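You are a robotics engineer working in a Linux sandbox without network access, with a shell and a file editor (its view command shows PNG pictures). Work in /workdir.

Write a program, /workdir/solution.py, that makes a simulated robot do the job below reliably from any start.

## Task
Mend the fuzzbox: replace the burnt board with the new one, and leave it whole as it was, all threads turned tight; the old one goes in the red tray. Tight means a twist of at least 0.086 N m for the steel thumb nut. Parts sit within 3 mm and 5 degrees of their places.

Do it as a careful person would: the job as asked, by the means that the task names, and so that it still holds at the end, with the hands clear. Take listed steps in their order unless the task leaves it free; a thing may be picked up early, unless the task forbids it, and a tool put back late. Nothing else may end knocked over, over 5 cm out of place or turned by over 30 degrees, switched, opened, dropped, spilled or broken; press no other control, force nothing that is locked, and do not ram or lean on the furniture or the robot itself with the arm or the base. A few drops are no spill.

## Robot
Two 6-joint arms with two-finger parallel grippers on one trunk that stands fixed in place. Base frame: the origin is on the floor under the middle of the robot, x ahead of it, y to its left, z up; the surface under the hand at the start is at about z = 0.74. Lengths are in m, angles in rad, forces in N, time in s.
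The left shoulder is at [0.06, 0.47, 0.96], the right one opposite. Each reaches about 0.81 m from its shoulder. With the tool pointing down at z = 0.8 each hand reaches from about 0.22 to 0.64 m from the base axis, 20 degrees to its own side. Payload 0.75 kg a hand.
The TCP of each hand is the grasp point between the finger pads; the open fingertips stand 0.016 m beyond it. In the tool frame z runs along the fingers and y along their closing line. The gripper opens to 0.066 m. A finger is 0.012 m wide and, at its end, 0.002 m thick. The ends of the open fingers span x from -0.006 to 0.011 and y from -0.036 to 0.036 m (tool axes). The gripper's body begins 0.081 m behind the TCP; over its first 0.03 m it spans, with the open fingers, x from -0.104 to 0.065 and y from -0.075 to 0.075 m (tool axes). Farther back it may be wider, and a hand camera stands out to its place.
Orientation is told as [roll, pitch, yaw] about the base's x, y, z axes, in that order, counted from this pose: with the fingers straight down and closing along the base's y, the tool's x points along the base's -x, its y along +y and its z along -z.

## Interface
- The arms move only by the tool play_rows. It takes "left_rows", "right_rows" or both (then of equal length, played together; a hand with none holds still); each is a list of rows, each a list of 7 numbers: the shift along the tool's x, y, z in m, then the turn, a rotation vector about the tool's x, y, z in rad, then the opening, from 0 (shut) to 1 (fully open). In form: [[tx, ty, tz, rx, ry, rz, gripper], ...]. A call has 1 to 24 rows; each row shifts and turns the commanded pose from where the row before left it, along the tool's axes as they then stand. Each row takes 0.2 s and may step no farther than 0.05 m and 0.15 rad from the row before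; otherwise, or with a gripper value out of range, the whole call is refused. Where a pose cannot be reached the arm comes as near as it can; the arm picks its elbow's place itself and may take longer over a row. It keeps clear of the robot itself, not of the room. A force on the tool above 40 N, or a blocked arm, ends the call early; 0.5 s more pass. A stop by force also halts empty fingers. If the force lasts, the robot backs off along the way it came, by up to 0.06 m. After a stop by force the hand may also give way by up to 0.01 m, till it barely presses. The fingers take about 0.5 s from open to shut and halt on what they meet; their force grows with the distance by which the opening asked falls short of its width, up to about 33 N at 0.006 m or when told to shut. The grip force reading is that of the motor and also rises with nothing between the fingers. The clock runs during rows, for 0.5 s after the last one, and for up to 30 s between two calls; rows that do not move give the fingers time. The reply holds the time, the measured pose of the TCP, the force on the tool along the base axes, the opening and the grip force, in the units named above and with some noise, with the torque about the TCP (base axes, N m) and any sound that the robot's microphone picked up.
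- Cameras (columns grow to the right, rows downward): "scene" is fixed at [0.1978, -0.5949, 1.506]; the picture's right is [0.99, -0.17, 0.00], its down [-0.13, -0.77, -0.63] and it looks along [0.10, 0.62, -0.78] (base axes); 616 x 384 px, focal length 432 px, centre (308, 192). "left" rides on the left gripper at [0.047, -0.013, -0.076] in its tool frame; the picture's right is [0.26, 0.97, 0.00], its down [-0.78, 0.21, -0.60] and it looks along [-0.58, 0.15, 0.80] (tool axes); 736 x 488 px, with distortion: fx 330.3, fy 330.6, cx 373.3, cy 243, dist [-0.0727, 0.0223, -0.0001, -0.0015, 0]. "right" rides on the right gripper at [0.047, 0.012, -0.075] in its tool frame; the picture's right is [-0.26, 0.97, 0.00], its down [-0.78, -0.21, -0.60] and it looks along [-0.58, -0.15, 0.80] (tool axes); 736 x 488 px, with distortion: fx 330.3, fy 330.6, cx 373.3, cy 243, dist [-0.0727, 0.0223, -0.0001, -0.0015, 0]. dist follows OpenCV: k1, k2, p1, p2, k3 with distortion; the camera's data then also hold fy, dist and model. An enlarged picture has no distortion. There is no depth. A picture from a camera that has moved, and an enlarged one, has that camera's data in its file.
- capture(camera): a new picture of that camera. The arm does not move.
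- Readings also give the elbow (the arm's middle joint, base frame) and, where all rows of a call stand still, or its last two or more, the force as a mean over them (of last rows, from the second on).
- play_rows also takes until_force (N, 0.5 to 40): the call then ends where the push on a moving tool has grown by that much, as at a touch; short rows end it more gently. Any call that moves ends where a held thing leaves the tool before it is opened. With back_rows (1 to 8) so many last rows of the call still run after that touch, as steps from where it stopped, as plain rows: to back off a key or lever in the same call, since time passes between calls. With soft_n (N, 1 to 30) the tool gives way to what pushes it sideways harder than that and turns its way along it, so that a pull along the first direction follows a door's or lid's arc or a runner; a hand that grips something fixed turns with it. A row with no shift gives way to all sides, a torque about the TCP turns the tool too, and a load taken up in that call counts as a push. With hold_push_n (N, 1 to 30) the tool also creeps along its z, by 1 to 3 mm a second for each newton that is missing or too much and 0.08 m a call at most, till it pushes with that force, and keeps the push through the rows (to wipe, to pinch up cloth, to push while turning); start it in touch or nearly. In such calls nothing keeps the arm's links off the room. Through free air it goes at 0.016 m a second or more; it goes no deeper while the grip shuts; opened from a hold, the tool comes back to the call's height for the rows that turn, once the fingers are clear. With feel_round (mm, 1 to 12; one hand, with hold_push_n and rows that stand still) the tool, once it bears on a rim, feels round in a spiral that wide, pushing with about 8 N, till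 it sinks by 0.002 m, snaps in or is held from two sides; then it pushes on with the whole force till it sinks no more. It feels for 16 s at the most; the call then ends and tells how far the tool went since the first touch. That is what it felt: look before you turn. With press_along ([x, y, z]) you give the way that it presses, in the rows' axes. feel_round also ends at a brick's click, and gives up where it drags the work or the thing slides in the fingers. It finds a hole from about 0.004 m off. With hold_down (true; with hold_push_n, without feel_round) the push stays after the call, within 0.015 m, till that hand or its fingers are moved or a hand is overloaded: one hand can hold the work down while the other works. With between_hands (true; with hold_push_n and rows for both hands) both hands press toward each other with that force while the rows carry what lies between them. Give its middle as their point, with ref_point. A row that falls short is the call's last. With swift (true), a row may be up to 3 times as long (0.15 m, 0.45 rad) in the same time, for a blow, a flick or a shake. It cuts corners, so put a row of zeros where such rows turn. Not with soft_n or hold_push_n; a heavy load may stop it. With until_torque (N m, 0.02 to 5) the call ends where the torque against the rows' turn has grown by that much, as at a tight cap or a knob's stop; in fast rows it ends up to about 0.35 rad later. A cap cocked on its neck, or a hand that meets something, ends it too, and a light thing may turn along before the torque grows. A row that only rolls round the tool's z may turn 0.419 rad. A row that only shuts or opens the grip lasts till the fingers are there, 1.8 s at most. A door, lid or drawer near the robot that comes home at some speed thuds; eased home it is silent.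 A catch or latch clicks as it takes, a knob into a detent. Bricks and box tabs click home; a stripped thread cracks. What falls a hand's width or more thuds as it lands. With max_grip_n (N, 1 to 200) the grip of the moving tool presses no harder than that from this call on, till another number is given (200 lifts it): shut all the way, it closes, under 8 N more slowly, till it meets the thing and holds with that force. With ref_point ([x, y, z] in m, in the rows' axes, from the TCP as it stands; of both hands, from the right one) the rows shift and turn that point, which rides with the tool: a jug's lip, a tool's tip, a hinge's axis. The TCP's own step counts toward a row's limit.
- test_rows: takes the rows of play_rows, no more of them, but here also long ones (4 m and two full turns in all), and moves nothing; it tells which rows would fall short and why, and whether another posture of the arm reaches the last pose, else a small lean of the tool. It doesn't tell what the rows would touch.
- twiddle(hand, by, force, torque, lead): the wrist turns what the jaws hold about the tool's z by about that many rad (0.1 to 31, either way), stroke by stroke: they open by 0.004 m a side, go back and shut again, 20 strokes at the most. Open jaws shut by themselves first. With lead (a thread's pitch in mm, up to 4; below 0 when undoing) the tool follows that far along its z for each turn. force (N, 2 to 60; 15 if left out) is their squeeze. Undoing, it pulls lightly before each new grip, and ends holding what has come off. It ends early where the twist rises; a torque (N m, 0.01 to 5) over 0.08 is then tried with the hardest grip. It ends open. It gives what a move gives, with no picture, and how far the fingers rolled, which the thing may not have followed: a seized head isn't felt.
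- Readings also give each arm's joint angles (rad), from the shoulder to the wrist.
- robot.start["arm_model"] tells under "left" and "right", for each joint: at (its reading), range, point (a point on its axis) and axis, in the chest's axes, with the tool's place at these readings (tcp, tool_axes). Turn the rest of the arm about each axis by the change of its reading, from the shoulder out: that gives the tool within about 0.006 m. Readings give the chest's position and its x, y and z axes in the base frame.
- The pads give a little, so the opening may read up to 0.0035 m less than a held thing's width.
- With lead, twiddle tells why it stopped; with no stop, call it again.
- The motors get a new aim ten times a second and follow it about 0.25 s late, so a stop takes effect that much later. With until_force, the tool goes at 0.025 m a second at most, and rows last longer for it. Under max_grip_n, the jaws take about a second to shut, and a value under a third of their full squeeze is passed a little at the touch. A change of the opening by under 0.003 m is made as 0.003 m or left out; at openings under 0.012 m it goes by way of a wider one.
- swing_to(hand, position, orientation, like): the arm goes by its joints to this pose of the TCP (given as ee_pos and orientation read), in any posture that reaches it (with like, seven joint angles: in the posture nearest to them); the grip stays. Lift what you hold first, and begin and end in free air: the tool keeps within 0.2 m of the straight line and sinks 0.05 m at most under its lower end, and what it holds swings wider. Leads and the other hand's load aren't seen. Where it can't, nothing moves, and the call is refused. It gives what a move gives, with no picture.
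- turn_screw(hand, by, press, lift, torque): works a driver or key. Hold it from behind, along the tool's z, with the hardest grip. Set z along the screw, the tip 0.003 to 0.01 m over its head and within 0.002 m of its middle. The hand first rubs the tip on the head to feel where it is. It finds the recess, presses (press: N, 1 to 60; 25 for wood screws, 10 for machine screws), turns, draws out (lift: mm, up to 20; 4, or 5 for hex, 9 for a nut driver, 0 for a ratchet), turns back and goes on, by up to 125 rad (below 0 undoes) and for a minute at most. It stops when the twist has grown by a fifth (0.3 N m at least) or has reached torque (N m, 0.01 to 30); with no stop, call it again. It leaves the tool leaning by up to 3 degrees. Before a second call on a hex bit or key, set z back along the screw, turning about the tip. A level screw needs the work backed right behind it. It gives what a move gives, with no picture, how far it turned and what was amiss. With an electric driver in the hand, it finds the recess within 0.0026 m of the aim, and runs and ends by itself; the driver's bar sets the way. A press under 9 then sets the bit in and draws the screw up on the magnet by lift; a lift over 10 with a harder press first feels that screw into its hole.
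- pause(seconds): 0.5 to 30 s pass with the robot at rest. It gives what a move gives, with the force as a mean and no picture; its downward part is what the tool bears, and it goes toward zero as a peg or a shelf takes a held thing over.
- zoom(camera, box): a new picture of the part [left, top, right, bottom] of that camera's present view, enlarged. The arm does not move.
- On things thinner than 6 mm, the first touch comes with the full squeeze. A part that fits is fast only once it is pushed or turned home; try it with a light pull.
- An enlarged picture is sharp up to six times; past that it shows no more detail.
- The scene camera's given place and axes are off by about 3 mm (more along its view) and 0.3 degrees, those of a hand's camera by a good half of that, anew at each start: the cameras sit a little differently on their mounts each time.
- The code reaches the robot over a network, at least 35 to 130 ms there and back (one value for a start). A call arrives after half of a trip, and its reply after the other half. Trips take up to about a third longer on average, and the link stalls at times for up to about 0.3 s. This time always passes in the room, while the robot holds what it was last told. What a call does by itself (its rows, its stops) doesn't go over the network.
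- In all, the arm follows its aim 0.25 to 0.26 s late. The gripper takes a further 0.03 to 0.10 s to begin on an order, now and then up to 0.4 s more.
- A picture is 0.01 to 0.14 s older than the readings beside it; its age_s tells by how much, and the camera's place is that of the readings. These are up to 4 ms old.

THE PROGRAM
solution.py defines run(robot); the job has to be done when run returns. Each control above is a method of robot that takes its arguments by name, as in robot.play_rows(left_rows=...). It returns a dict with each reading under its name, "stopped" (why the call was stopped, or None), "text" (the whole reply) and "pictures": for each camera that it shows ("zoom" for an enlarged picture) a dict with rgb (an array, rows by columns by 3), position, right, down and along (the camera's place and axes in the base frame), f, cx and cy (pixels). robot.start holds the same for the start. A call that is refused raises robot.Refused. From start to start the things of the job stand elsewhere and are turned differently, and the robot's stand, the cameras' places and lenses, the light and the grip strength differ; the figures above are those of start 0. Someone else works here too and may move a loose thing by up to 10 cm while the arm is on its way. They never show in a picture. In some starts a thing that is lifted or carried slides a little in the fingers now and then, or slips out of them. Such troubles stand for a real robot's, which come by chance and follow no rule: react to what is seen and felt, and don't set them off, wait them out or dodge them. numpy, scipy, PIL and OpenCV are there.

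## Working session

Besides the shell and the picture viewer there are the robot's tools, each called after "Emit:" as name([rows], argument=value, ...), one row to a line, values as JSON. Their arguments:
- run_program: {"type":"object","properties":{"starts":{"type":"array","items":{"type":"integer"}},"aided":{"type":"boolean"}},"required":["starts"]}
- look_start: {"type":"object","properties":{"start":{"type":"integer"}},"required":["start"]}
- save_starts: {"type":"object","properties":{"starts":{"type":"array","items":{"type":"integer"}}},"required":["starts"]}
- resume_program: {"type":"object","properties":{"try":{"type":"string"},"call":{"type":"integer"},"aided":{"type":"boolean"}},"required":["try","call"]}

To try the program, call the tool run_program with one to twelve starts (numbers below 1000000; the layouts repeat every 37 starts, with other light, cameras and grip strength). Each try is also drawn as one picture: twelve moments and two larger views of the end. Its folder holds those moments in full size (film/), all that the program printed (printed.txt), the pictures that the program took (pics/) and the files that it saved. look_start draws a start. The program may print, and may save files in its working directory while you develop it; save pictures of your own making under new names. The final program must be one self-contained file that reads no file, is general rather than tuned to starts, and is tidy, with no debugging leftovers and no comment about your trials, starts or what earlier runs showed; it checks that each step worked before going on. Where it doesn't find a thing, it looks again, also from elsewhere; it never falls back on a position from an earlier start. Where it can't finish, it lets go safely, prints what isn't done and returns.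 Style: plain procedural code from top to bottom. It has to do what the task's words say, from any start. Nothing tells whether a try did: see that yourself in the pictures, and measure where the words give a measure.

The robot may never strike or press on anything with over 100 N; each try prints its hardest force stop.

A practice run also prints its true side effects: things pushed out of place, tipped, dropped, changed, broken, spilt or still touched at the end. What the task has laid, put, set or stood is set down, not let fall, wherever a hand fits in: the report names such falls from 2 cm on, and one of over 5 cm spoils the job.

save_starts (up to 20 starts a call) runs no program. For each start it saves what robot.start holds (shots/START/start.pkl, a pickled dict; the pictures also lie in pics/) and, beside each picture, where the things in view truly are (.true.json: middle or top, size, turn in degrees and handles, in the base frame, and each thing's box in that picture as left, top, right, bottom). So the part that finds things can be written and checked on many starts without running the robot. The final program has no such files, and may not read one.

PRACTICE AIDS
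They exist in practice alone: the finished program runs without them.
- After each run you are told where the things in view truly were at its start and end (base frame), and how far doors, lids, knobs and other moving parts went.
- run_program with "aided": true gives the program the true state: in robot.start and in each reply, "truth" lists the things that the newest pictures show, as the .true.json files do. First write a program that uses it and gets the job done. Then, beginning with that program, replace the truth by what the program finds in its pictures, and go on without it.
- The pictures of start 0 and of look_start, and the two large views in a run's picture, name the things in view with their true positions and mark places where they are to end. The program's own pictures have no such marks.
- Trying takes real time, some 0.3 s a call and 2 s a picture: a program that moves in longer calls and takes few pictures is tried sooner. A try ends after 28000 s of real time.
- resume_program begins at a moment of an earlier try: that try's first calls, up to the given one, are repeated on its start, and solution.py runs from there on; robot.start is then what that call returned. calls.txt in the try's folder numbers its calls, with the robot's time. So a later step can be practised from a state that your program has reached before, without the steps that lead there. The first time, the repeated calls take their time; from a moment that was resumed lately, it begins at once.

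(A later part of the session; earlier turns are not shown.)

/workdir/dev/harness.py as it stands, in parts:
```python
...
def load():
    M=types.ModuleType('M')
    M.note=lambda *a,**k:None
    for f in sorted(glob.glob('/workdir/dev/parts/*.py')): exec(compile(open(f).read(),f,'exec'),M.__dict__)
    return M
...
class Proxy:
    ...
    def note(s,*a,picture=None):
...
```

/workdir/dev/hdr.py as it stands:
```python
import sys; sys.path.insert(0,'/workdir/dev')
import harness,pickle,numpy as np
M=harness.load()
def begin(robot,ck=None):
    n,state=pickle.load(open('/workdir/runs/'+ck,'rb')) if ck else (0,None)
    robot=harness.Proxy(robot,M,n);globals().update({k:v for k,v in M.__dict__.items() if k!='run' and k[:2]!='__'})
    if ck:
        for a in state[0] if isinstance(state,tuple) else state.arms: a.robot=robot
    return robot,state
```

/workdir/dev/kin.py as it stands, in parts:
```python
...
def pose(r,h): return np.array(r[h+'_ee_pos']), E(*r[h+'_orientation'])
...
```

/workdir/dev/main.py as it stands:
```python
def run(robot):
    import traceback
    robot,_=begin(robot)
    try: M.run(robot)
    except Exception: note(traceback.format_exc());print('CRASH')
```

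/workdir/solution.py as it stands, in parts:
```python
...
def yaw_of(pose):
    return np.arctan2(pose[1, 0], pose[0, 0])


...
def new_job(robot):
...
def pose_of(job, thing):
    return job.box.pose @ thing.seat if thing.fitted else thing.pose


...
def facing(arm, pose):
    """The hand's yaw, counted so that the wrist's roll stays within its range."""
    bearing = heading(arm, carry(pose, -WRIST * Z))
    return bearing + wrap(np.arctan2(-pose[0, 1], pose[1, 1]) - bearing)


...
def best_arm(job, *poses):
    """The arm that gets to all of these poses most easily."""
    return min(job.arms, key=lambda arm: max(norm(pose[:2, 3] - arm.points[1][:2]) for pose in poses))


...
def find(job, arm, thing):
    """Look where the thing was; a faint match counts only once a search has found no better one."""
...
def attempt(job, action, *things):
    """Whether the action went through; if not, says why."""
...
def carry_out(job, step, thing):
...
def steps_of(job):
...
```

View /tmp/a169.png

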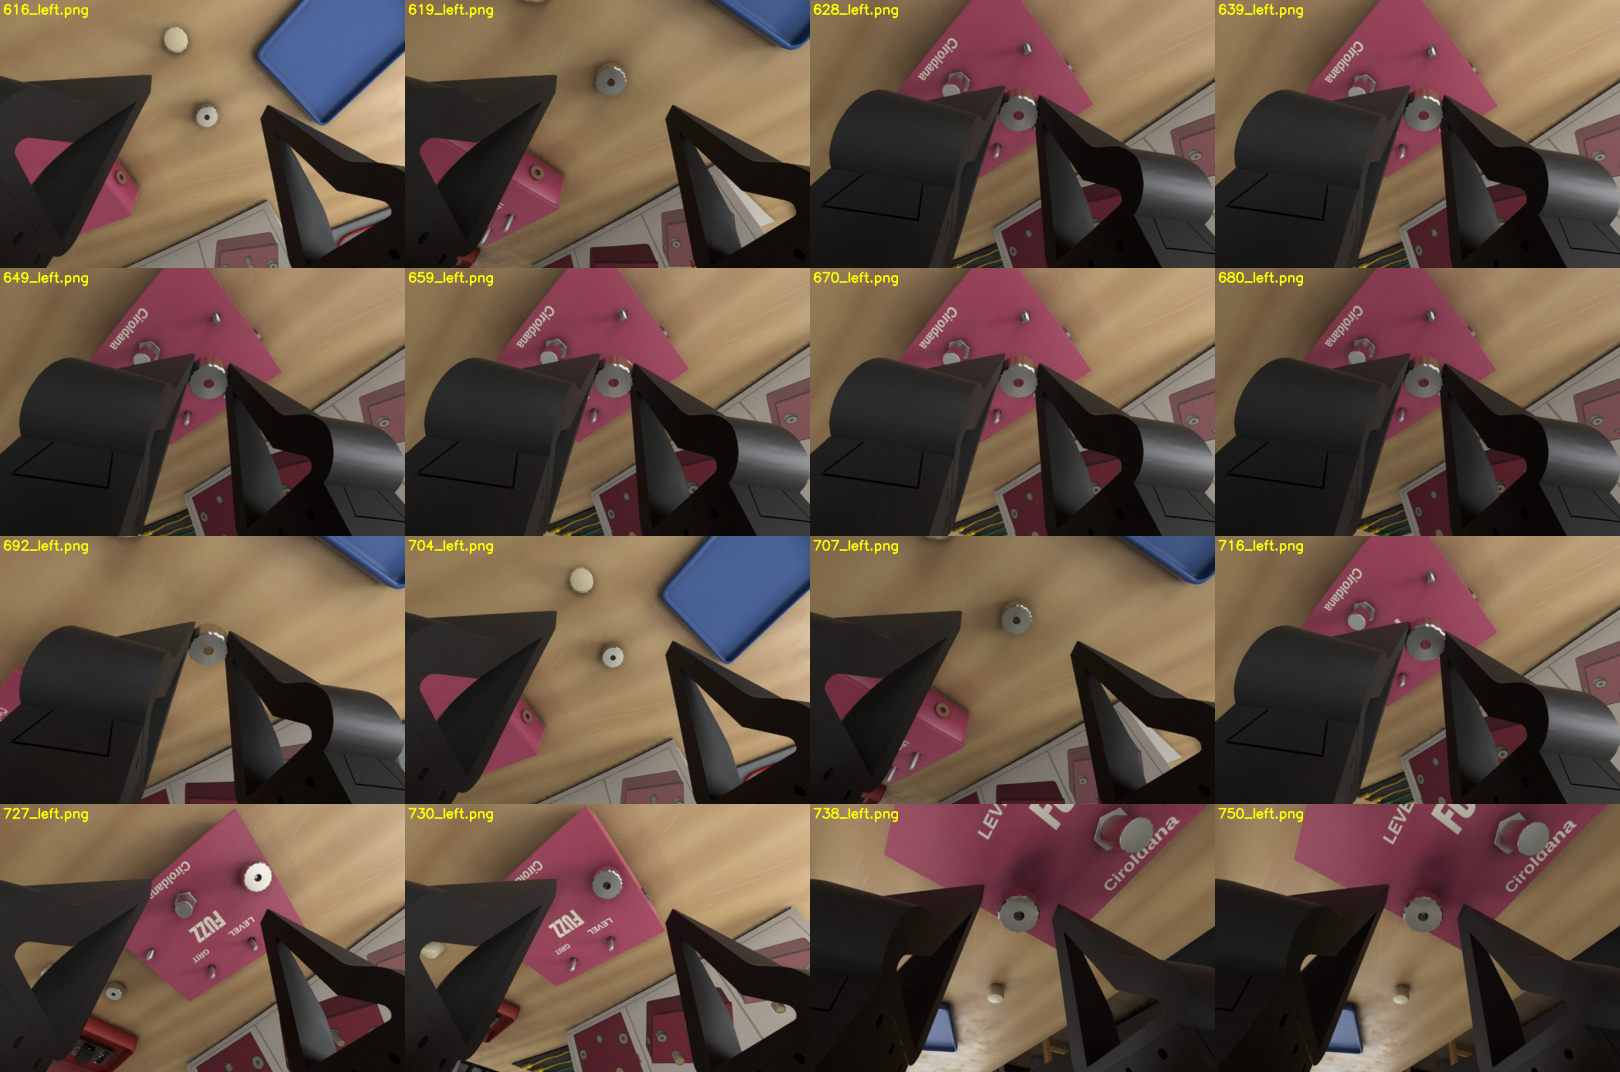

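View /tmp/a167.png

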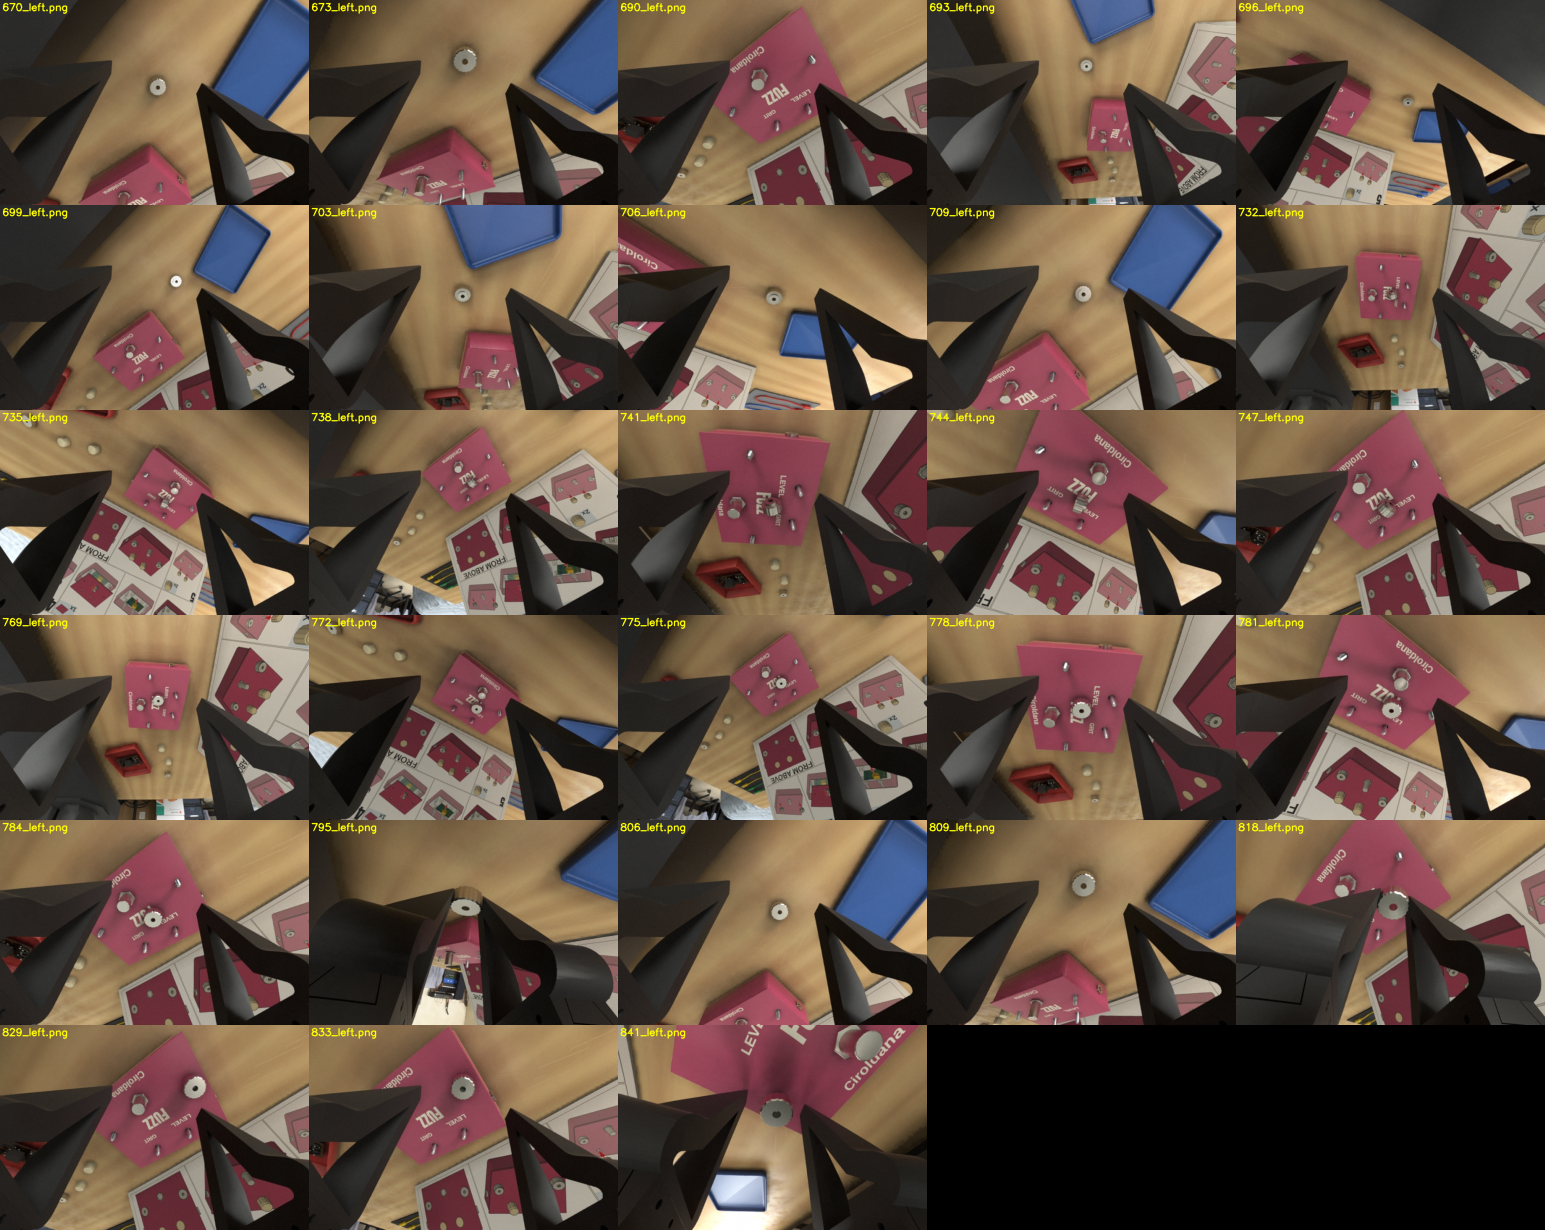

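View /tmp/a166.png

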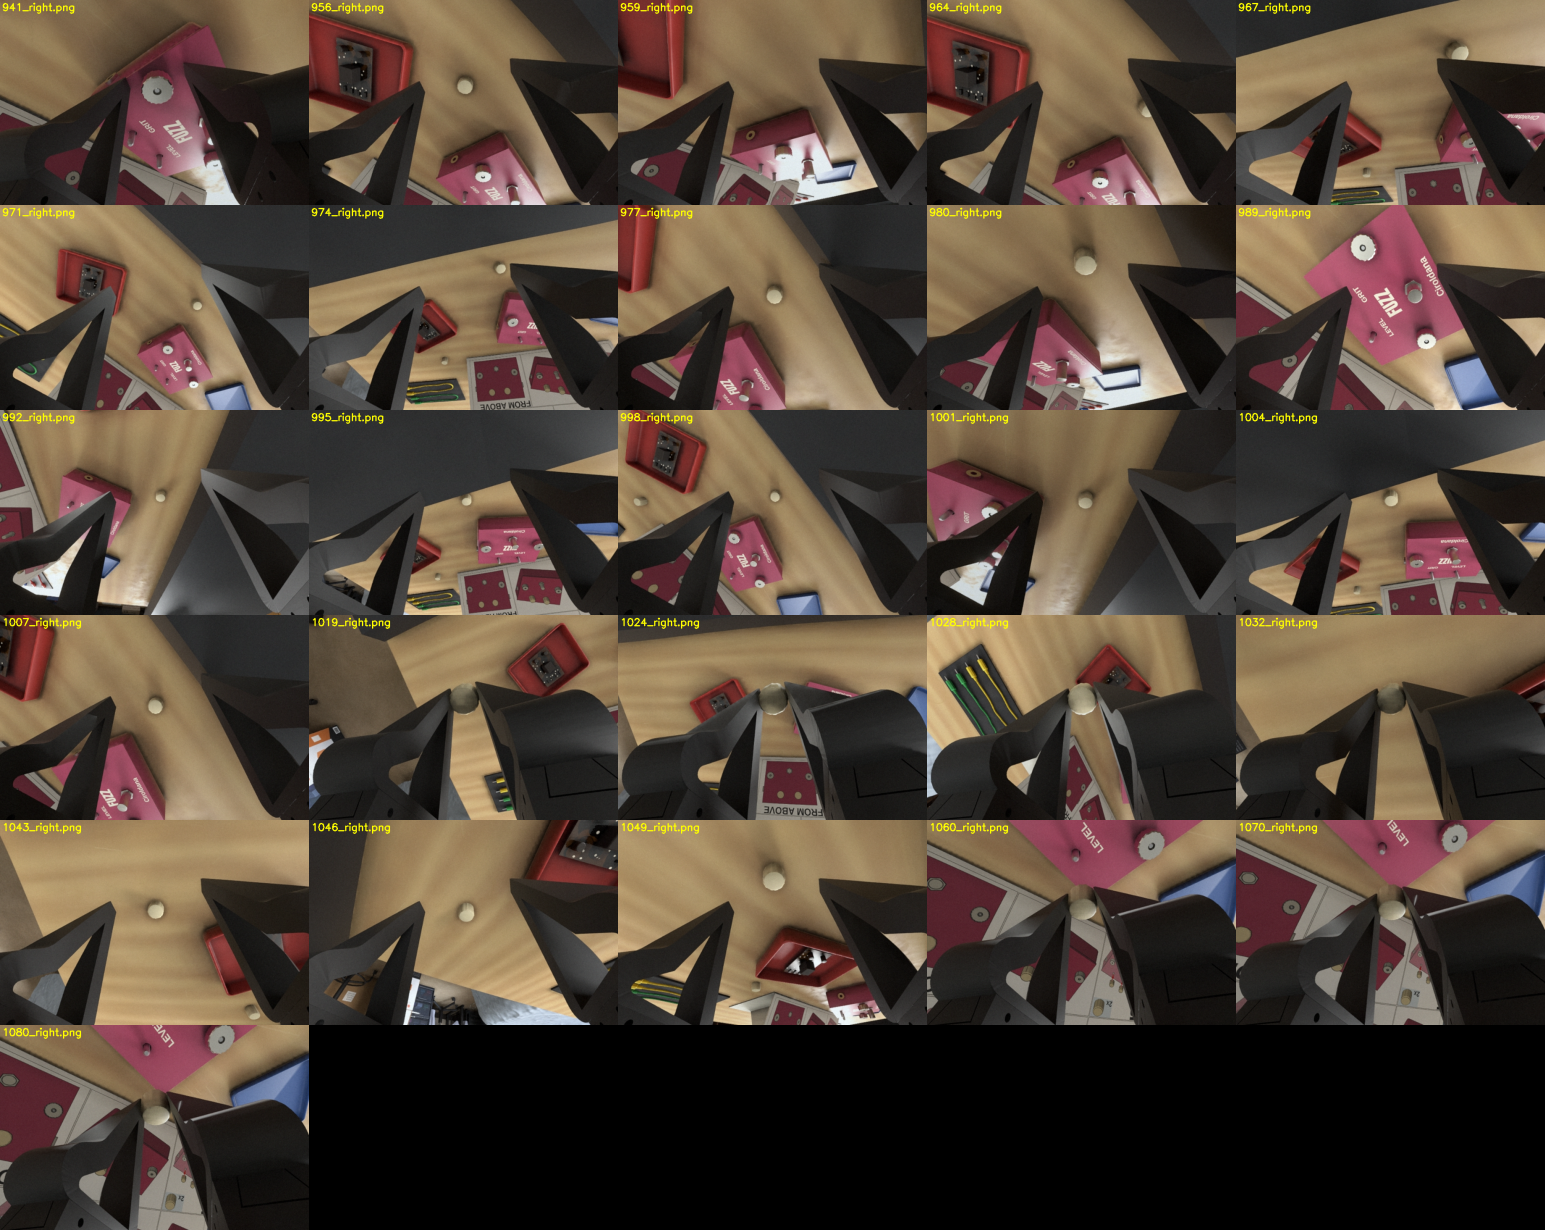

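```bash
cd /workdir/dev; python3 - <<'E'
import cv2,numpy as np
d='/workdir/runs/055_start167/pics/'
# centres taken from the montage (scale 0.42)
items=[('673_left',(465-309,60)),('706_left',(773-618,297-205)),('709_left',(1083-927,294-205)),('809_left',(1083-927,885-820)),('833_left',(463-309,1088-1025))]
out=[]
for n,(x,y) in items:
    im=cv2.imread(d+n+'.png');x,y=int(x/.42),int(y/.42)
    c=cv2.resize(im[y-50:y+50,x-50:x+50],(300,300),interpolation=cv2.INTER_CUBIC);cv2.putText(c,n,(5,20),0,.6,(0,255,255),2);out.append(c)
row=np.hstack(out)
a=cv2.imread(d+'1201_right.png');b=cv2.imread(d+'010_right.png')
low=cv2.resize(np.hstack([b,a]),(1500,497))
cv2.imwrite('/tmp/a.png',np.vstack([row,low]))
E
```

```text
(no output)
```

View /tmp/a.png

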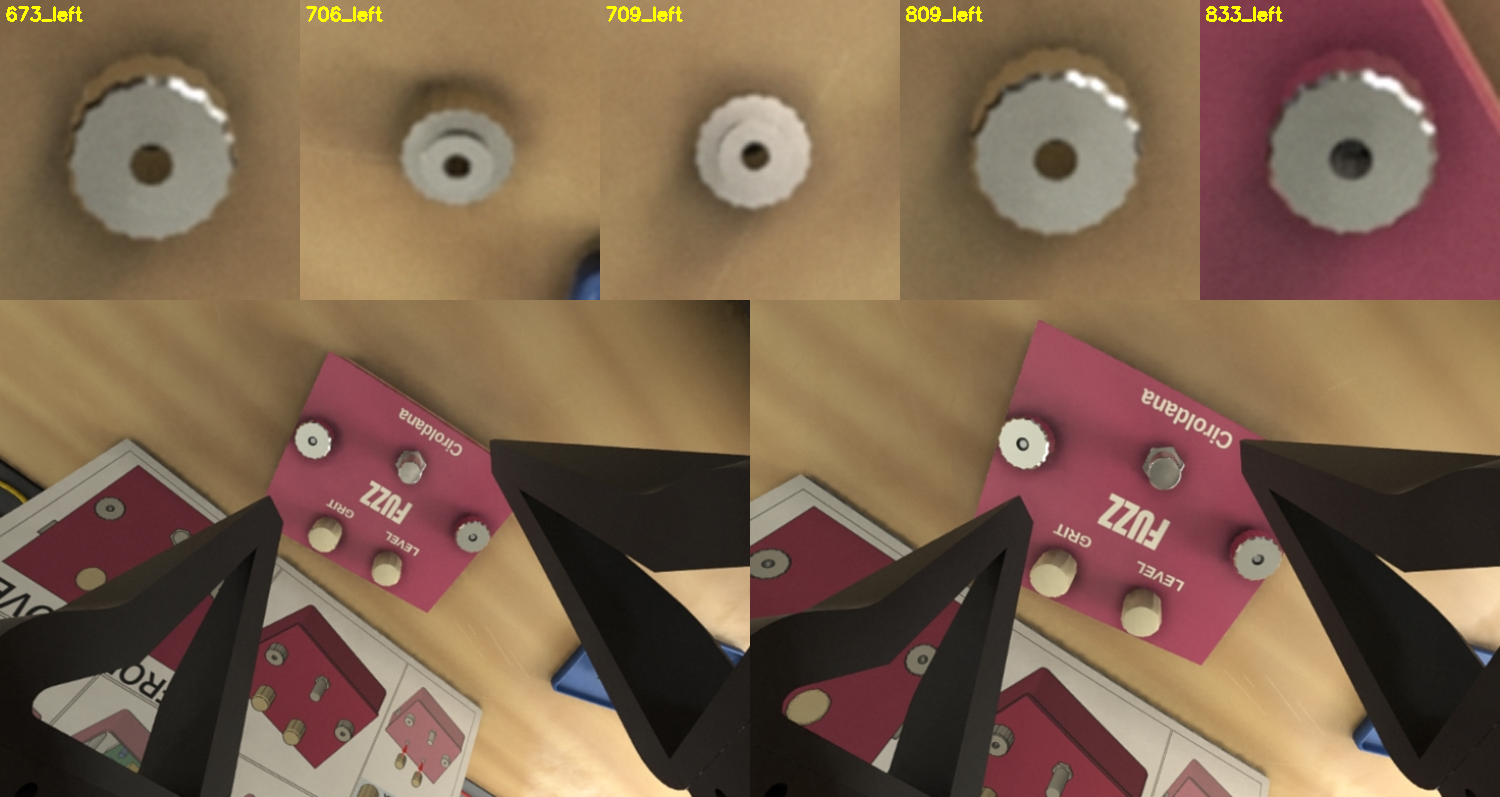

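```bash
cd /workdir/dev; cp /workdir/solution.py final_055.py; cat go.sh; ls; echo; wc -l devwrap* wrap* 2>/dev/null; grep -rl "FLATS" --include=*.py . | head -20
```

```text
#!/bin/bash
cd /workdir; cat dev/hdr.py dev/main.py > solution.py
__pycache__
an1.py
an2.py
an3.py
an4.py
an5.py
ba.py
base0.py
be.py
be2.py
be3.py
bg.py
build.sh
crop.py
dbg.py
dr.py
dr.sh
drops.txt
ed.py
eng.py
fd.py
fe.py
final_047.py
final_055.py
fing.py
fr.py
go.sh
harness.py
hdr.py
kin.py
lastpics.py
lay.py
lg.sh
lint.py
main.py
mont.py
ms.py
off.py
parts
parts_v1
parts_v2
parts_v3
parts_v4
parts_v5
parts_v6
parts_v7
parts_v8
parts_v9
pk.py
pm.py
rng.sh
sh1.py
sheet.py
show.py
sm.sh
sup.py
t1.py
tips.py
tips2.py
tq.py
tru.py
vis0.py
x1.py
xbig.py
xdrop.py
xkeep.py
xnear.py
xsw.py

0 total
./parts_v8/60_hand.py
./parts_v8/20_shapes.py
./parts_v8/70_job.py
./parts_v7/60_hand.py
./parts_v7/20_shapes.py
./parts_v7/70_job.py
./parts_v5/60_hand.py
./parts_v5/20_shapes.py
./parts_v5/70_job.py
./final_055.py
./parts_v6/60_hand.py
./parts_v6/20_shapes.py
./parts_v6/70_job.py
./parts/60_hand.py
./parts/20_shapes.py
./parts/70_job.py
./final_047.py
./parts_v9/60_hand.py
./parts_v9/20_shapes.py
./parts_v9/70_job.py
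```

```bash
cd /workdir/dev; cat hdr.py; echo ------; cat main.py; echo ------; cat xnear.py; grep -n "FLATS =" parts_v5/20_shapes.py
```

```text
import sys; sys.path.insert(0,'/workdir/dev')
import harness,pickle,numpy as np
M=harness.load()
def begin(robot,ck=None):
    n,state=pickle.load(open('/workdir/runs/'+ck,'rb')) if ck else (0,None)
    robot=harness.Proxy(robot,M,n);globals().update({k:v for k,v in M.__dict__.items() if k!='run' and k[:2]!='__'})
    if ck:
        for a in state[0] if isinstance(state,tuple) else state.arms: a.robot=robot
    return robot,state
------
def run(robot):
    import traceback
    robot,_=begin(robot)
    try: M.run(robot)
    except Exception: note(traceback.format_exc());print('CRASH')
------
def run(robot):
    import traceback,os
    robot,_=begin(robot)
    start=int(os.getcwd().split('start')[-1]);rng=np.random.default_rng(start)
    try:
        job=new_job(robot);S=steps_of(job)
        def do(*ks):
            for k in ks:
                note('=====',k,S[k][0].__name__,S[k][1].name);ok=carry_out(job,*S[k][:2]);note('RESULT',k,ok);assert ok
        def shove(part):
            note('=====',20,'shove',part.name)
            arm=best_arm(job,part.pose);find(job,arm,part)
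            tray=job.tray.pose if arm.side<0 else job.spare.home
            if part.round:
                while True:
                    to=np.array([rng.uniform(0.215,0.245),arm.side*rng.uniform(0.1,0.4),TABLE])
                    if norm((to-tray[:3,3])[:2])>0.12 and all(norm((to-o.pose[:3,3])[:2])>0.05 for o in job.things if o.pose is not None): break
                grasp(job,arm,part,pinch_pose(arm,(carry(part.pose,part.pinch),0),wanted=-0.3))
            else:
                to=np.array([0.255,arm.side*0.14,part.level_z])
                grasp(job,arm,part,grip_pose(arm,part,part.pose))
            a=arm.pose;b=frame(to-part.pose[:3,3])@a
            move(arm,raised(a,0.045),raised(b,0.045),raised(b,0.005),stride=0.01);move(arm,raised(b,-0.002),stride=0.002,free=False)
            r=arm.pose@part.in_hand;part.pose=level([*r[:2,3],part.level_z],yaw_of(r));withdraw(arm);note('DROP',part.name,part.pose[:3,3])
        do(0,1,2,3)
        for k in job.knobs: shove(k)
        do(15,16)
        attempt(job,finish)
    except Exception: note(traceback.format_exc());print('CRASH')
14:FLATS = 0.06 + np.arange(12) * np.pi / 6  # yaws at which the pads meet the flats of a knob, and so don't turn it
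```

```bash
cd /workdir/dev; cat harness.py; cat tru.py | head -30; python3 - <<'E'
import json,glob
f=glob.glob('/workdir/shots/*/pics/*scene*.true.json')[0]
d=json.load(open(f));d=d if isinstance(d,list) else d.get('things',d)
for t in d:
    if 'knob' in str(t)[:80]: print(t)
E
```

```text
"""dev harness: builds the program from parts, logs calls and fits, checkpoints stages"""
import glob,pickle,types,os,sys,time,re,numpy as np,cv2
np.set_printoptions(suppress=True,linewidth=250,precision=4)
def load():
    M=types.ModuleType('M')
    M.note=lambda *a,**k:None
    for f in sorted(glob.glob('/workdir/dev/parts/*.py')): exec(compile(open(f).read(),f,'exec'),M.__dict__)
    return M
STD=re.compile(r'^(clock|chest|stops so far|(left|right)(_ee_pos|_mean|_orientation|_contact_force|_wrist_torque|_gripper_|_joint|_elbow| joints allow))')
class Proxy:
    def __init__(s,robot,M,n=0):
        s.r=robot;s.start=robot.start;s.Refused=robot.Refused;s.n=n;s.f=open('log.txt','w');s.M=M;s.truth=robot.start.get('truth');s.t0=time.time()
        M.note=s.note;os.makedirs('views',exist_ok=True);s.fits=[];s.known={}
        look=M.look
        def look2(arm,*a,**k):
            v=look(arm,*a,**k);v['n']=s.n;v['truth']=s.truth
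            d={k:x for k,x in v.items() if k not in('rgb','free')};d.update(img=cv2.imencode('.png',s.rgb)[1],free=cv2.imencode('.png',v['free'])[1],tool=arm.pose,width=arm.width,hand=arm.name,pic=s.pic,who=[sys._getframe(i).f_code.co_name for i in(1,2,3)])
            pickle.dump(d,open('views/%03d.pkl'%s.n,'wb'));return v
        M.look=look2;fit=M.fit
        def fit2(view,shape,guess,*a,**k):
            o=fit(view,shape,guess,*a,**k);who=sys._getframe(1).f_code.co_name
            if who not in('locate','<genexpr>'): pickle.dump((view.get('n'),who,getattr(sys._getframe(1).f_locals.get('part'),'name',''),shape,guess,o[0],o[1]),open('locs.pkl','ab'))
            if who not in('locate','<genexpr>'): s.note('  fit',view.get('n'),who,'sup %.2f'%o[1],'d',(M.difference(o[0],guess)*[1e3,1e3,1e3,57.3,57.3,57.3]).round(1))
            return o
        M.fit=fit2;loc=M.locate
        def loc2(view,shape,gs,*a,**k):
            o=loc(view,shape,gs,*a,**k);fr=sys._getframe(1);t=fr.f_locals.get('thing') or fr.f_locals.get('box') or fr.f_locals.get('part')
            if t is None: return o
            if o[0] is None: s.note('  locate none');return o
            pickle.dump((view.get('n'),fr.f_code.co_name,t.name,shape,t.pose,o[0],o[1]),open('locs.pkl','ab'))
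            s.note('  see',view.get('n'),fr.f_code.co_name,t.name[4:],'sup %.2f'%o[1],'at',(o[0][:3,3]*1e3).round(1),'d',(M.difference(o[0],t.pose)*[1e3,1e3,1e3,57.3,57.3,57.3]).round(1));return o
        M.locate=loc2;play=M.play
        def play2(arm,commands,**o):
            fr=sys._getframe(1);d=dict(hand=arm.name,who=[sys._getframe(i).f_code.co_name for i in(1,2,3)],c0=arm.command,cmds=commands,q0=arm.angles,lead=arm.lead,sag=arm.sag,want=fr.f_locals.get('angles'),free=fr.f_locals.get('free'),held=getattr(arm.held,'name',None))
            r=play(arm,commands,**o);d.update(n=s.n,q1=arm.angles,raw=r[arm.name+'_joint angles'],w=arm.width,stop=r['stopped'],fix=arm.fix)
            pickle.dump(d,open('plays.pkl','ab'))
            key=(s.step,'/'.join(d['who'][1:] if d['who'][1]=='travel' else d['who'][1:2]))
            if key in s.drops and arm.held:
                s.drops.remove(key);arm.opening=arm.width+0.005;play(arm,[arm.command]);arm.opening=0;play(arm,[arm.command])
                raise RuntimeError('INJECTED drop of %s at %s'%(arm.held.name,key))
            return r
        try: s.drops=eval(open('/workdir/dev/drops.txt').read()).get(int(os.getcwd().split('start')[-1]),[])
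        except Exception: s.drops=[]
        s.step=0
        sf=M.scan_for_round_part;ff=M.find_fallen;s.off=np.zeros(3);s.last=None
        def sf2(job,views,part,place,span):
            r=dict(n=[v['n'] for v in views],span=span,part=part.name,pose=M.level(place),box=job.box.pose,home=job.box.home,others={o.name:(o.fitted,M.pose_of(job,o)) for o in job.knobs+job.nuts},at=None,tilt=None)
            T=sum([v['truth'] or [] for v in views[::-1]],[]);kind=part.name.split()[-1]
            b=[t for t in T if t['name'] in('fuzzbox case','fuzzbox cover') and 'centre' in t]
            if b: s.off=np.r_[job.box.pose[:2,3]-b[0]['centre'][:2],0]
            oth=[M.pose_of(job,o)[:3,3] for o in job.knobs+job.nuts if o is not part and kind in o.name][0]
            c=[t for t in T if kind in t['name'] and 'centre' in t and np.linalg.norm((t['centre']+s.off-oth)[:2])>0.015]
            if c: r.update(at=c[0]['centre']+s.off,tilt=c[0]['tilt']);s.last=r
            pickle.dump(r,open('fallen.pkl','ab'));return sf(job,views,part,place,span)
        def ff2(job,arm,part):
            s.last=None
            try: ff(job,arm,part)
            except RuntimeError: s.note('VIS',s.n,'x x',s.last and (s.last['tilt'],s.last['at'].round(2)),'MISSED');raise
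            r=s.last
            if r:
                good=np.linalg.norm(part.pose[:3,3]+[0,0,.008]-r['at'])<0.012 and part.shape is (part.upright_shape if r['tilt']<45 else part.lying_shape if r['tilt']<135 else part.upturned_shape)
                s.note('VIS',s.n,'x x',r['tilt'],r['at'].round(2),'good' if good else 'WRONG')
        M.scan_for_round_part=sf2;M.find_fallen=ff2
        M.play=play2;pickle.dump(dict(robot.start),open('start.pkl','wb'))
    def note(s,*a,picture=None):
        print(*a,file=s.f,flush=True)
        if isinstance(a[0],str) and a[0]=='=====': s.step=a[1]
        if isinstance(a[0],str) and a[0]=='LIE' and s.truth:
            T=[t for t in s.truth if a[1].split()[-1] in t['name'] and 'centre' in t]
            if T: t=min(T,key=lambda t:np.linalg.norm(np.array(t['centre'])-a[3]));print('   LIE truth',t['centre'],t.get('tilt'),file=s.f,flush=True)
        if picture:
            b,al,p=picture;im=np.dstack([b*160,b*160,b*160+al*80]).astype(np.uint8).copy()
            if p.spot is not None:
                P=s.M.carry(p.spot,s.M.prism(s.M.oblong(*p.size),0));cv2.polylines(im,[cv2.convexHull(np.c_[(P[:,1]+.72)/.004,(P[:,0]-.1)/.004].astype(np.int32))],True,(0,255,0),1)
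            cv2.imwrite('map_%03d.png'%s.n,im[::-1,::-1])
    def __reduce__(s): return (int,())
    def __getattr__(s,name):
        def call(**k):
            try: r=getattr(s.r,name)(**k)
            except s.Refused as e: s.n+=1;s.note(s.n,name,'REFUSED',e);raise
            s.n+=1
            if r.get('pictures') and 'truth' in r and not r['truth']: s.truth=[]
            if r.get('truth'):
                s.truth=r['truth']
                for t in s.truth:
                    if 'centre' in t and not any(k in t['name'] for k in('plug','lead','mat')):
                        L=s.known.setdefault(t['name'],[]);c=np.array(t['centre'])
                        if c[2]<0.775 and all(np.linalg.norm(c-o)>0.006 for o in L): L.append(c);s.note('   truth',t['name'],t['centre'],t.get('yaw'),t.get('tilt'))
            if r.get('pictures'): s.pic=dict(list(r['pictures'].values())[0]);s.rgb=np.asarray(s.pic.pop('rgb'),np.uint8)
            h=getattr(sys._getframe(1).f_locals.get('arm'),'name','left')
            if 'clock' in r:
                fr=sys._getframe(1)
                while fr.f_code.co_name in('play2','play','move','travel','descend','bear','grip','roll'): fr=fr.f_back
                s.note(s.n,'%.0fs'%r['clock'],fr.f_code.co_name,h[0],*([name] if name!='play_rows' else []),*['%s=%s'%(a,b) for a,b in k.items() if 'rows' not in a and a not in('hand','position','like','orientation')],(np.array(r[h+'_ee_pos'])*1e3).round(1),'F',np.round(r[h+'_contact_force']).astype(int),'Tz',r[h+'_wrist_torque'][2],'w %.1f/%.0f'%(r[h+'_gripper_width']*1e3,r[h+'_gripper_force']),*[l for l in r['text'].split('\n') if not STD.match(l)],*(['STOP'] if r['stopped'] else []))
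            elif name=='test_rows': s.note(s.n,name,r['text'])
            return r
        return call
    def save(s,tag,state): pickle.dump((s.n,state),open('ck_%s.pkl'%tag,'wb'))
    def tell(s,*keys):
        for t in s.truth or []:
            if any(k in t['name'] for k in keys) and 'centre' in t: s.note('   truth',t['name'],t['centre'],t.get('size'),t.get('yaw'),t.get('tilt'))
def getview(M,run,n):
    d=pickle.load(open(f'/workdir/runs/{run}/views/{n:03d}.pkl','rb'))
    v=M.make_view(dict(d['pic'],rgb=cv2.imdecode(d['img'],1)),d['pose']);v.update(d);v['free']=cv2.imdecode(d['free'],0);return v
def getfits(run):
    f=open('/workdir/runs/'+run+'/locs.pkl','rb');L=[]
    while True:
        try:L.append(pickle.load(f))
        except EOFError:return L
import pickle,json
def truth(i):
    T={}
    for c in ['scene','left','right']:
        for t in json.load(open(f'/workdir/shots/{i}/pics/000_{c}.true.json'))['things']:
            if 'centre' in t: T[(t['name'],tuple(t['centre']))]=t
    return list(T.values())
def start(i): return pickle.load(open(f'/workdir/shots/{i}/start.pkl','rb'))
{'name': 'cream pedal knob', 'centre': [0.409, 0.082, 0.793], 'size': [0.02, 0.02, 0.016], 'yaw': -103.0, 'tilt': 0, 'foot_top_z': [0.785, 0.801], 'box': [270, 209, 281, 222]}
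{'name': 'cream pedal knob', 'centre': [0.398, 0.035, 0.793], 'size': [0.02, 0.02, 0.016], 'yaw': -103.0, 'tilt': 0, 'foot_top_z': [0.785, 0.801], 'box': [284, 200, 295, 211]}
```

```bash
cd /workdir/dev; cat > xknob.py <<'E'
def run(robot):
    import traceback,os,sys
    robot,_=begin(robot)
    try:
        job=new_job(robot);S=steps_of(job);cur=[None]
        look0=M.look
        def look3(arm):
            v=look0(arm);k=cur[0]
            if k in job.knobs and v['truth']:
                p=(arm.pose@k.in_hand if arm.held is k else pose_of(job,k))
                T=[t for t in v['truth'] if 'knob' in t['name'] and 'centre' in t and norm(np.array(t['centre'])-p[:3,3])<0.028]
                B=[t['yaw'] for t in v['truth'] if t['name'] in('fuzzbox case','fuzzbox cover') and 'yaw' in t]
                if T: note('KY',robot.n,robot.step,sys._getframe(1).f_code.co_name,sys._getframe(2).f_code.co_name,arm.name[0],'held' if arm.held else 'free','hand %.1f'%np.degrees(facing(arm,arm.pose)),'box %.1f'%np.degrees(yaw_of(job.box.pose)),B[0] if B else 'nan','knob %.1f'%np.degrees(yaw_of(p)),T[0]['yaw'],'tilt',T[0]['tilt'],'w %.1f'%(arm.width*1e3))
            return v
        M.look=look3
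        def do(*ks):
            for k in ks:
                cur[0]=S[k][1] if 'knob' in S[k][1].name else None
                note('=====',k,S[k][0].__name__,S[k][1].name);ok=carry_out(job,*S[k][:2]);note('RESULT',k,ok);assert ok
                if k>=15: find(job,best_arm(job,pose_of(job,cur[0])),job.box)
        do(0,1,2,3,15,16)
        cur[0]=None
        attempt(job,finish)
    except Exception: note(traceback.format_exc());print('CRASH')
E
sed -i 's/if k in job.knobs and/if k is not None and/' xknob.py
cat hdr.py xknob.py > ../solution.py
```

```text
(no output)
```

Emit:
run_program(starts=[161,162,163,168,169,170], aided=true)

```text
start 161: the program ran to its end; ended at 441 s after 296 calls; force stops 0; side effects: none; picture: runs/056_start161/film.png
truly, at the start (base frame, m): fuzzbox case middle [0.352, 0.002, 0.769], turned -58.0 degrees; fuzzbox cover middle [0.352, 0.002, 0.793], turned -58.0 degrees; new board middle [0.364, 0.326, 0.756], turned -70.0 degrees; steel thumb nut middle [0.31, 0.043, 0.789], turned -58.0 degrees; steel thumb nut middle [0.37, -0.054, 0.789], turned -58.0 degrees; cream pedal knob middle [0.372, 0.042, 0.793], turned -58.0 degrees; cream pedal knob middle [0.397, 0.001, 0.793], turned -58.0 degrees; red tray top [0.322, -0.244, 0.744], turned -74.0 degrees; red tray middle [0.322, -0.244, 0.752], turned -74.0 degrees; fuzzbox leaflet middle [0.59, 0.022, 0.873], turned -91.0 degrees; blue spares tray middle [0.364, 0.326, 0.746], turned -70.0 degrees; yellow patch lead middle [0.641, -0.31, 0.748]
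truly, at the end (base frame, m): fuzzbox case middle [0.378, 0.008, 0.769], turned -95.0 degrees; fuzzbox cover middle [0.378, 0.008, 0.793], turned -95.0 degrees; new board middle [0.364, 0.326, 0.756], turned -70.0 degrees; steel thumb nut middle [0.369, 0.066, 0.789], turned -95.0 degrees; steel thumb nut middle [0.359, -0.048, 0.789], turned -95.0 degrees; cream pedal knob middle [0.418, 0.028, 0.793], turned -87.0 degrees; cream pedal knob middle [0.414, -0.019, 0.793], turned -99.0 degrees; red tray top [0.322, -0.244, 0.744], turned -74.0 degrees; blue spares tray middle [0.364, 0.326, 0.746], turned -70.0 degrees; red tray middle [0.322, -0.244, 0.752], turned -74.0 degrees; yellow plug middle [0.621, -0.416, 0.751], turned 0.0 degrees; red plug middle [0.621, 0.486, 0.751], turned 0.0 degrees; red patch lead middle [0.642, 0.38, 0.748]; yellow patch lead middle [0.641, -0.31, 0.748]; yellow plug middle [0.661, -0.416, 0.751], turned 0.0 degrees; red plug middle [0.661, 0.486, 0.751], turned 0.0 degrees

start 162: the program ran to its end; ended at 439 s after 298 calls; force stops 0; side effects: none; picture: runs/056_start162/film.png
truly, at the start (base frame, m): fuzzbox case middle [0.35, 0.077, 0.769], turned -108.0 degrees; fuzzbox cover middle [0.35, 0.077, 0.793], turned -108.0 degrees; new board middle [0.367, 0.357, 0.756], turned -66.0 degrees; steel thumb nut middle [0.354, 0.135, 0.789], turned -108.0 degrees; steel thumb nut middle [0.319, 0.027, 0.789], turned -108.0 degrees; cream pedal knob middle [0.393, 0.088, 0.793], turned -108.0 degrees; cream pedal knob middle [0.379, 0.043, 0.793], turned -108.0 degrees; red tray top [0.402, -0.187, 0.744], turned -62.0 degrees; red tray middle [0.402, -0.187, 0.752], turned -62.0 degrees;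 blue spares tray middle [0.367, 0.357, 0.746], turned -66.0 degrees; fuzzbox leaflet middle [0.618, 0.096, 0.873], turned -85.0 degrees; yellow patch lead middle [0.641, -0.26, 0.748]
truly, at the end (base frame, m): fuzzbox case middle [0.362, 0.044, 0.769], turned -107.0 degrees; fuzzbox cover middle [0.362, 0.044, 0.793], turned -107.0 degrees; new board middle [0.367, 0.357, 0.756], turned -66.0 degrees; steel thumb nut middle [0.365, 0.102, 0.789], turned -107.0 degrees; steel thumb nut middle [0.332, -0.007, 0.789], turned -107.0 degrees; cream pedal knob middle [0.405, 0.056, 0.793], turned -100.0 degrees; cream pedal knob middle [0.392, 0.01, 0.793], turned -109.0 degrees; red tray top [0.402, -0.187, 0.744], turned -62.0 degrees; blue spares tray middle [0.367, 0.357, 0.746], turned -66.0 degrees; red tray middle [0.402, -0.187, 0.752], turned -62.0 degrees; yellow plug middle [0.621, -0.366, 0.751], turned 0.0 degrees; red patch lead middle [0.642, 0.43, 0.748]; red plug middle [0.621, 0.536, 0.751], turned 0.0 degrees; yellow plug middle [0.661, -0.366, 0.751], turned 0.0 degrees; yellow patch lead middle [0.641, -0.26, 0.748]; fuzzbox leaflet middle [0.618, 0.096, 0.873], turned -85.0 degrees

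start 163: the program ran to its end; ended at 465 s after 300 calls; force stops 0; side effects: none; picture: runs/056_start163/film.png
truly, at the start (base frame, m): fuzzbox case middle [0.457, 0.026, 0.769], turned -96.0 degrees; fuzzbox cover middle [0.457, 0.026, 0.793], turned -96.0 degrees; new board middle [0.498, 0.343, 0.756], turned -82.0 degrees; steel thumb nut middle [0.45, 0.084, 0.789], turned -96.0 degrees; steel thumb nut middle [0.437, -0.029, 0.789], turned -96.0 degrees; cream pedal knob middle [0.497, 0.045, 0.793], turned -96.0 degrees; cream pedal knob middle [0.492, -0.002, 0.793], turned -96.0 degrees; red tray top [0.544, -0.244, 0.744], turned -105.0 degrees; red tray middle [0.544, -0.244, 0.752], turned -105.0 degrees; blue spares tray middle [0.498, 0.343, 0.746], turned -82.0 degrees
truly, at the end (base frame, m): fuzzbox case middle [0.403, 0.032, 0.769], turned -98.0 degrees; fuzzbox cover middle [0.403, 0.032, 0.793], turned -98.0 degrees; new board middle [0.498, 0.343, 0.756], turned -82.0 degrees; steel thumb nut middle [0.397, 0.091, 0.789], turned -98.0 degrees; steel thumb nut middle [0.382, -0.022, 0.789], turned -98.0 degrees; cream pedal knob middle [0.444, 0.051, 0.793], turned -99.0 degrees; cream pedal knob middle [0.438, 0.003, 0.793], turned -87.0 degrees; red tray top [0.544, -0.244, 0.744], turned -105.0 degrees; blue spares tray middle [0.498, 0.343, 0.746], turned -82.0 degrees; red tray middle [0.544, -0.244, 0.752], turned -105.0 degrees

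start 168: the program ran to its end; ended at 437 s after 305 calls; force stops 0; side effects: none; picture: runs/056_start168/film.png
truly, at the start (base frame, m): fuzzbox case middle [0.38, 0.014, 0.769], turned -67.0 degrees; fuzzbox cover middle [0.38, 0.014, 0.793], turned -67.0 degrees; new board middle [0.319, 0.315, 0.756], turned -82.0 degrees; steel thumb nut middle [0.345, 0.06, 0.789], turned -67.0 degrees; steel thumb nut middle [0.39, -0.044, 0.789], turned -67.0 degrees; cream pedal knob middle [0.406, 0.051, 0.793], turned -67.0 degrees; cream pedal knob middle [0.425, 0.007, 0.793], turned -67.0 degrees; red tray top [0.347, -0.288, 0.744], turned -98.0 degrees; red tray middle [0.347, -0.288, 0.752], turned -98.0 degrees; blue spares tray middle [0.319, 0.315, 0.746], turned -82.0 degrees; fuzzbox leaflet middle [0.668, 0.027, 0.873], turned -83.0 degrees; yellow patch lead middle [0.691, -0.31, 0.748]; yellow plug middle [0.671, -0.416, 0.751], turned 0.0 degrees
truly, at the end (base frame, m): fuzzbox case middle [0.392, 0.02, 0.769], turned -95.0 degrees; fuzzbox cover middle [0.392, 0.02, 0.793], turned -95.0 degrees; new board middle [0.319, 0.315, 0.756], turned -82.0 degrees; steel thumb nut middle [0.383, 0.078, 0.789], turned -95.0 degrees; steel thumb nut middle [0.373, -0.036, 0.789], turned -95.0 degrees; cream pedal knob middle [0.432, 0.04, 0.793], turned -87.0 degrees; cream pedal knob middle [0.428, -0.007, 0.793], turned -97.0 degrees; red tray top [0.347, -0.288, 0.744], turned -98.0 degrees; blue spares tray middle [0.319, 0.315, 0.746], turned -82.0 degrees; red tray middle [0.347, -0.288, 0.752], turned -98.0 degrees; yellow plug middle [0.671, -0.416, 0.751], turned 0.0 degrees; yellow patch lead middle [0.691, -0.31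, 0.748]; red plug middle [0.671, 0.486, 0.751], turned 0.0 degrees; red patch lead middle [0.692, 0.38, 0.748]

start 169: the program ran to its end; ended at 405 s after 268 calls; force stops 0; side effects: none; picture: runs/056_start169/film.png
truly, at the start (base frame, m): fuzzbox case middle [0.397, 0.016, 0.769], turned -92.0 degrees; fuzzbox cover middle [0.397, 0.016, 0.793], turned -92.0 degrees; new board middle [0.384, 0.346, 0.756], turned -64.0 degrees; steel thumb nut middle [0.385, 0.073, 0.789], turned -92.0 degrees; steel thumb nut middle [0.381, -0.041, 0.789], turned -92.0 degrees; cream pedal knob middle [0.436, 0.038, 0.793], turned -92.0 degrees; cream pedal knob middle [0.434, -0.01, 0.793], turned -92.0 degrees; red tray top [0.447, -0.277, 0.744], turned -80.0 degrees; red tray middle [0.447, -0.277, 0.752], turned -80.0 degrees; blue spares tray middle [0.384, 0.346, 0.746], turned -64.0 degrees; fuzzbox leaflet middle [0.663, 0.028, 0.873], turned -82.0 degrees
truly, at the end (base frame, m): fuzzbox case middle [0.397, 0.015, 0.769], turned -92.0 degrees; fuzzbox cover middle [0.397, 0.015, 0.793], turned -92.0 degrees; new board middle [0.384, 0.346, 0.756], turned -64.0 degrees; steel thumb nut middle [0.385, 0.073, 0.789], turned -92.0 degrees; steel thumb nut middle [0.381, -0.041, 0.789], turned -92.0 degrees; cream pedal knob middle [0.436, 0.038, 0.793], turned -82.0 degrees; cream pedal knob middle [0.434, -0.01, 0.793], turned -95.0 degrees; red tray top [0.447, -0.277, 0.744], turned -80.0 degrees; blue spares tray middle [0.384, 0.346, 0.746], turned -64.0 degrees; red tray middle [0.447, -0.277, 0.752], turned -80.0 degrees; yellow plug middle [0.671, -0.416, 0.751], turned 0.0 degrees; red plug middle [0.671, 0.486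, 0.751], turned 0.0 degrees; yellow patch lead middle [0.691, -0.31, 0.748]

start 170: the program ran to its end; ended at 457 s after 296 calls; force stops 0; side effects: none; picture: runs/056_start170/film.png
truly, at the start (base frame, m): fuzzbox case middle [0.387, 0.12, 0.769], turned -80.0 degrees; fuzzbox cover middle [0.387, 0.12, 0.793], turned -80.0 degrees; new board middle [0.266, 0.356, 0.756], turned -65.0 degrees; steel thumb nut middle [0.364, 0.174, 0.789], turned -80.0 degrees; steel thumb nut middle [0.383, 0.062, 0.789], turned -80.0 degrees; cream pedal knob middle [0.421, 0.15, 0.793], turned -80.0 degrees; cream pedal knob middle [0.429, 0.103, 0.793], turned -80.0 degrees; red tray top [0.309, -0.131, 0.744], turned -104.0 degrees; red tray middle [0.309, -0.131, 0.752], turned -104.0 degrees; fuzzbox leaflet middle [0.604, 0.14, 0.873], turned -93.0 degrees; blue spares tray middle [0.266, 0.356, 0.746], turned -65.0 degrees; yellow patch lead middle [0.641, -0.21, 0.748]
truly, at the end (base frame, m): fuzzbox case middle [0.38, 0.072, 0.769], turned -96.0 degrees; fuzzbox cover middle [0.38, 0.072, 0.793], turned -96.0 degrees; new board middle [0.266, 0.356, 0.756], turned -65.0 degrees; steel thumb nut middle [0.372, 0.13, 0.789], turned -96.0 degrees; steel thumb nut middle [0.36, 0.017, 0.789], turned -96.0 degrees; cream pedal knob middle [0.42, 0.092, 0.793], turned -90.0 degrees; cream pedal knob middle [0.415, 0.044, 0.793], turned -87.0 degrees; red tray top [0.309, -0.131, 0.744], turned -104.0 degrees; blue spares tray middle [0.266, 0.356, 0.746], turned -65.0 degrees; red tray middle [0.309, -0.131, 0.752], turned -104.0 degrees; fuzzbox leaflet middle [0.604, 0.14, 0.873], turned -93.0 degrees; red patch lead middle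 [0.642, 0.48, 0.748]; yellow plug middle [0.661, -0.316, 0.751], turned 0.0 degrees
```

```bash
cd /workdir/dev; cp final_055.py ../solution.py; cat > ky.py <<'E'
import glob,sys
for f in sorted(glob.glob('/workdir/runs/%s*/log.txt'%sys.argv[1])):
    R=[l.split() for l in open(f) if l.startswith('KY')]
    for steps in (('2','15'),('3','16')):
        out=[]
        for r in R:
            if r[2] in steps and r[4] not in('bare_table',):
                tag={'reach_for':'g','set_down':'D','sight_seat':'S','inspect':'i'}.get(r[4],r[4])
                hand,box,knob=float(r[8]),float(r[10]),float(r[14])
                out.append('%s h%.0f k%.0f(%.0f)%s'%(tag,hand-box,knob-box,float(r[13])-box,' w'+r[18] if r[6]=='held' else '') if tag!='i' else 'i%.0f'%(knob-box))
                arm=r[5]
        print(f.split('/')[3][-3:],steps[0],arm,' | '.join(out))
E
python3 ky.py 056
```

```text
161 2 l i0 | g h33 k0(0) | D h39 k13(5) w17.4 | i13 | g h39 k13(5) | S h33 k9(0) w17.2 | i8
161 3 r i0 | g h154 k0(0) | D h135 k-21(-18) w17.2 | i-22 | g h135 k-22(-18) | S h154 k-3(0) w17.2 | i-4
162 2 l i-1 | g h33 k-1(0) | D h50 k24(17) w17.4 | i24 | g h80 k24(16) | S h63 k6(-0) w18.0 | i6
162 3 l i-1 | g h63 k-1(0) | D h80 k14(16) w17.2 | i13 | g h79 k13(16) | S h63 k-3(0) w17.2 | i-3
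163 2 l i0 | g h34 k0(0) | D h77 k46(44) w18.0 | i46 | g h107 k46(43) | S h63 k3(0) w17.7 | i-1
163 3 l i1 | g h34 k0(0) | D h66 k43(32) w17.4 | i43 | g h66 k43(32) | S h34 k12(0) w17.1 | i11
168 2 l i1 | g h34 k1(0) | D h39 k15(5) w17.3 | i15 | g h39 k15(5) | S h33 k9(-0) w17.4 | i9
168 3 r i1 | g h153 k1(0) | D h158 k4(5) w17.4 | i5 | g h159 k5(5) | S h154 k-1(0) w17.4 | i-2
169 2 l i1 | g h33 k1(0) | D h36 k12(3) w17.4 | i12 | g h37 k12(3) | S h33 k10(0) w17.0 | i10
169 3 r i1 | g h154 k1(0) | D h156 k1(3) w17.4 | i1 | g h156 k1(2) | S h153 k-2(-0) w17.4 | S h153 k-3(-0) w17.4 | S h153 k-3(-0) w17.0 | i-3
170 2 l i-1 | g h33 k-1(0) | D h39 k13(6) w17.4 | i14 | g h70 k14(7) | S h63 k7(-0) w18.0 | i5
170 3 l i-1 | g h33 k-1(0) | D h67 k34(34) w17.8 | i33 | g h66 k33(32) | S h33 k0(-0) w17.8 | i8
```

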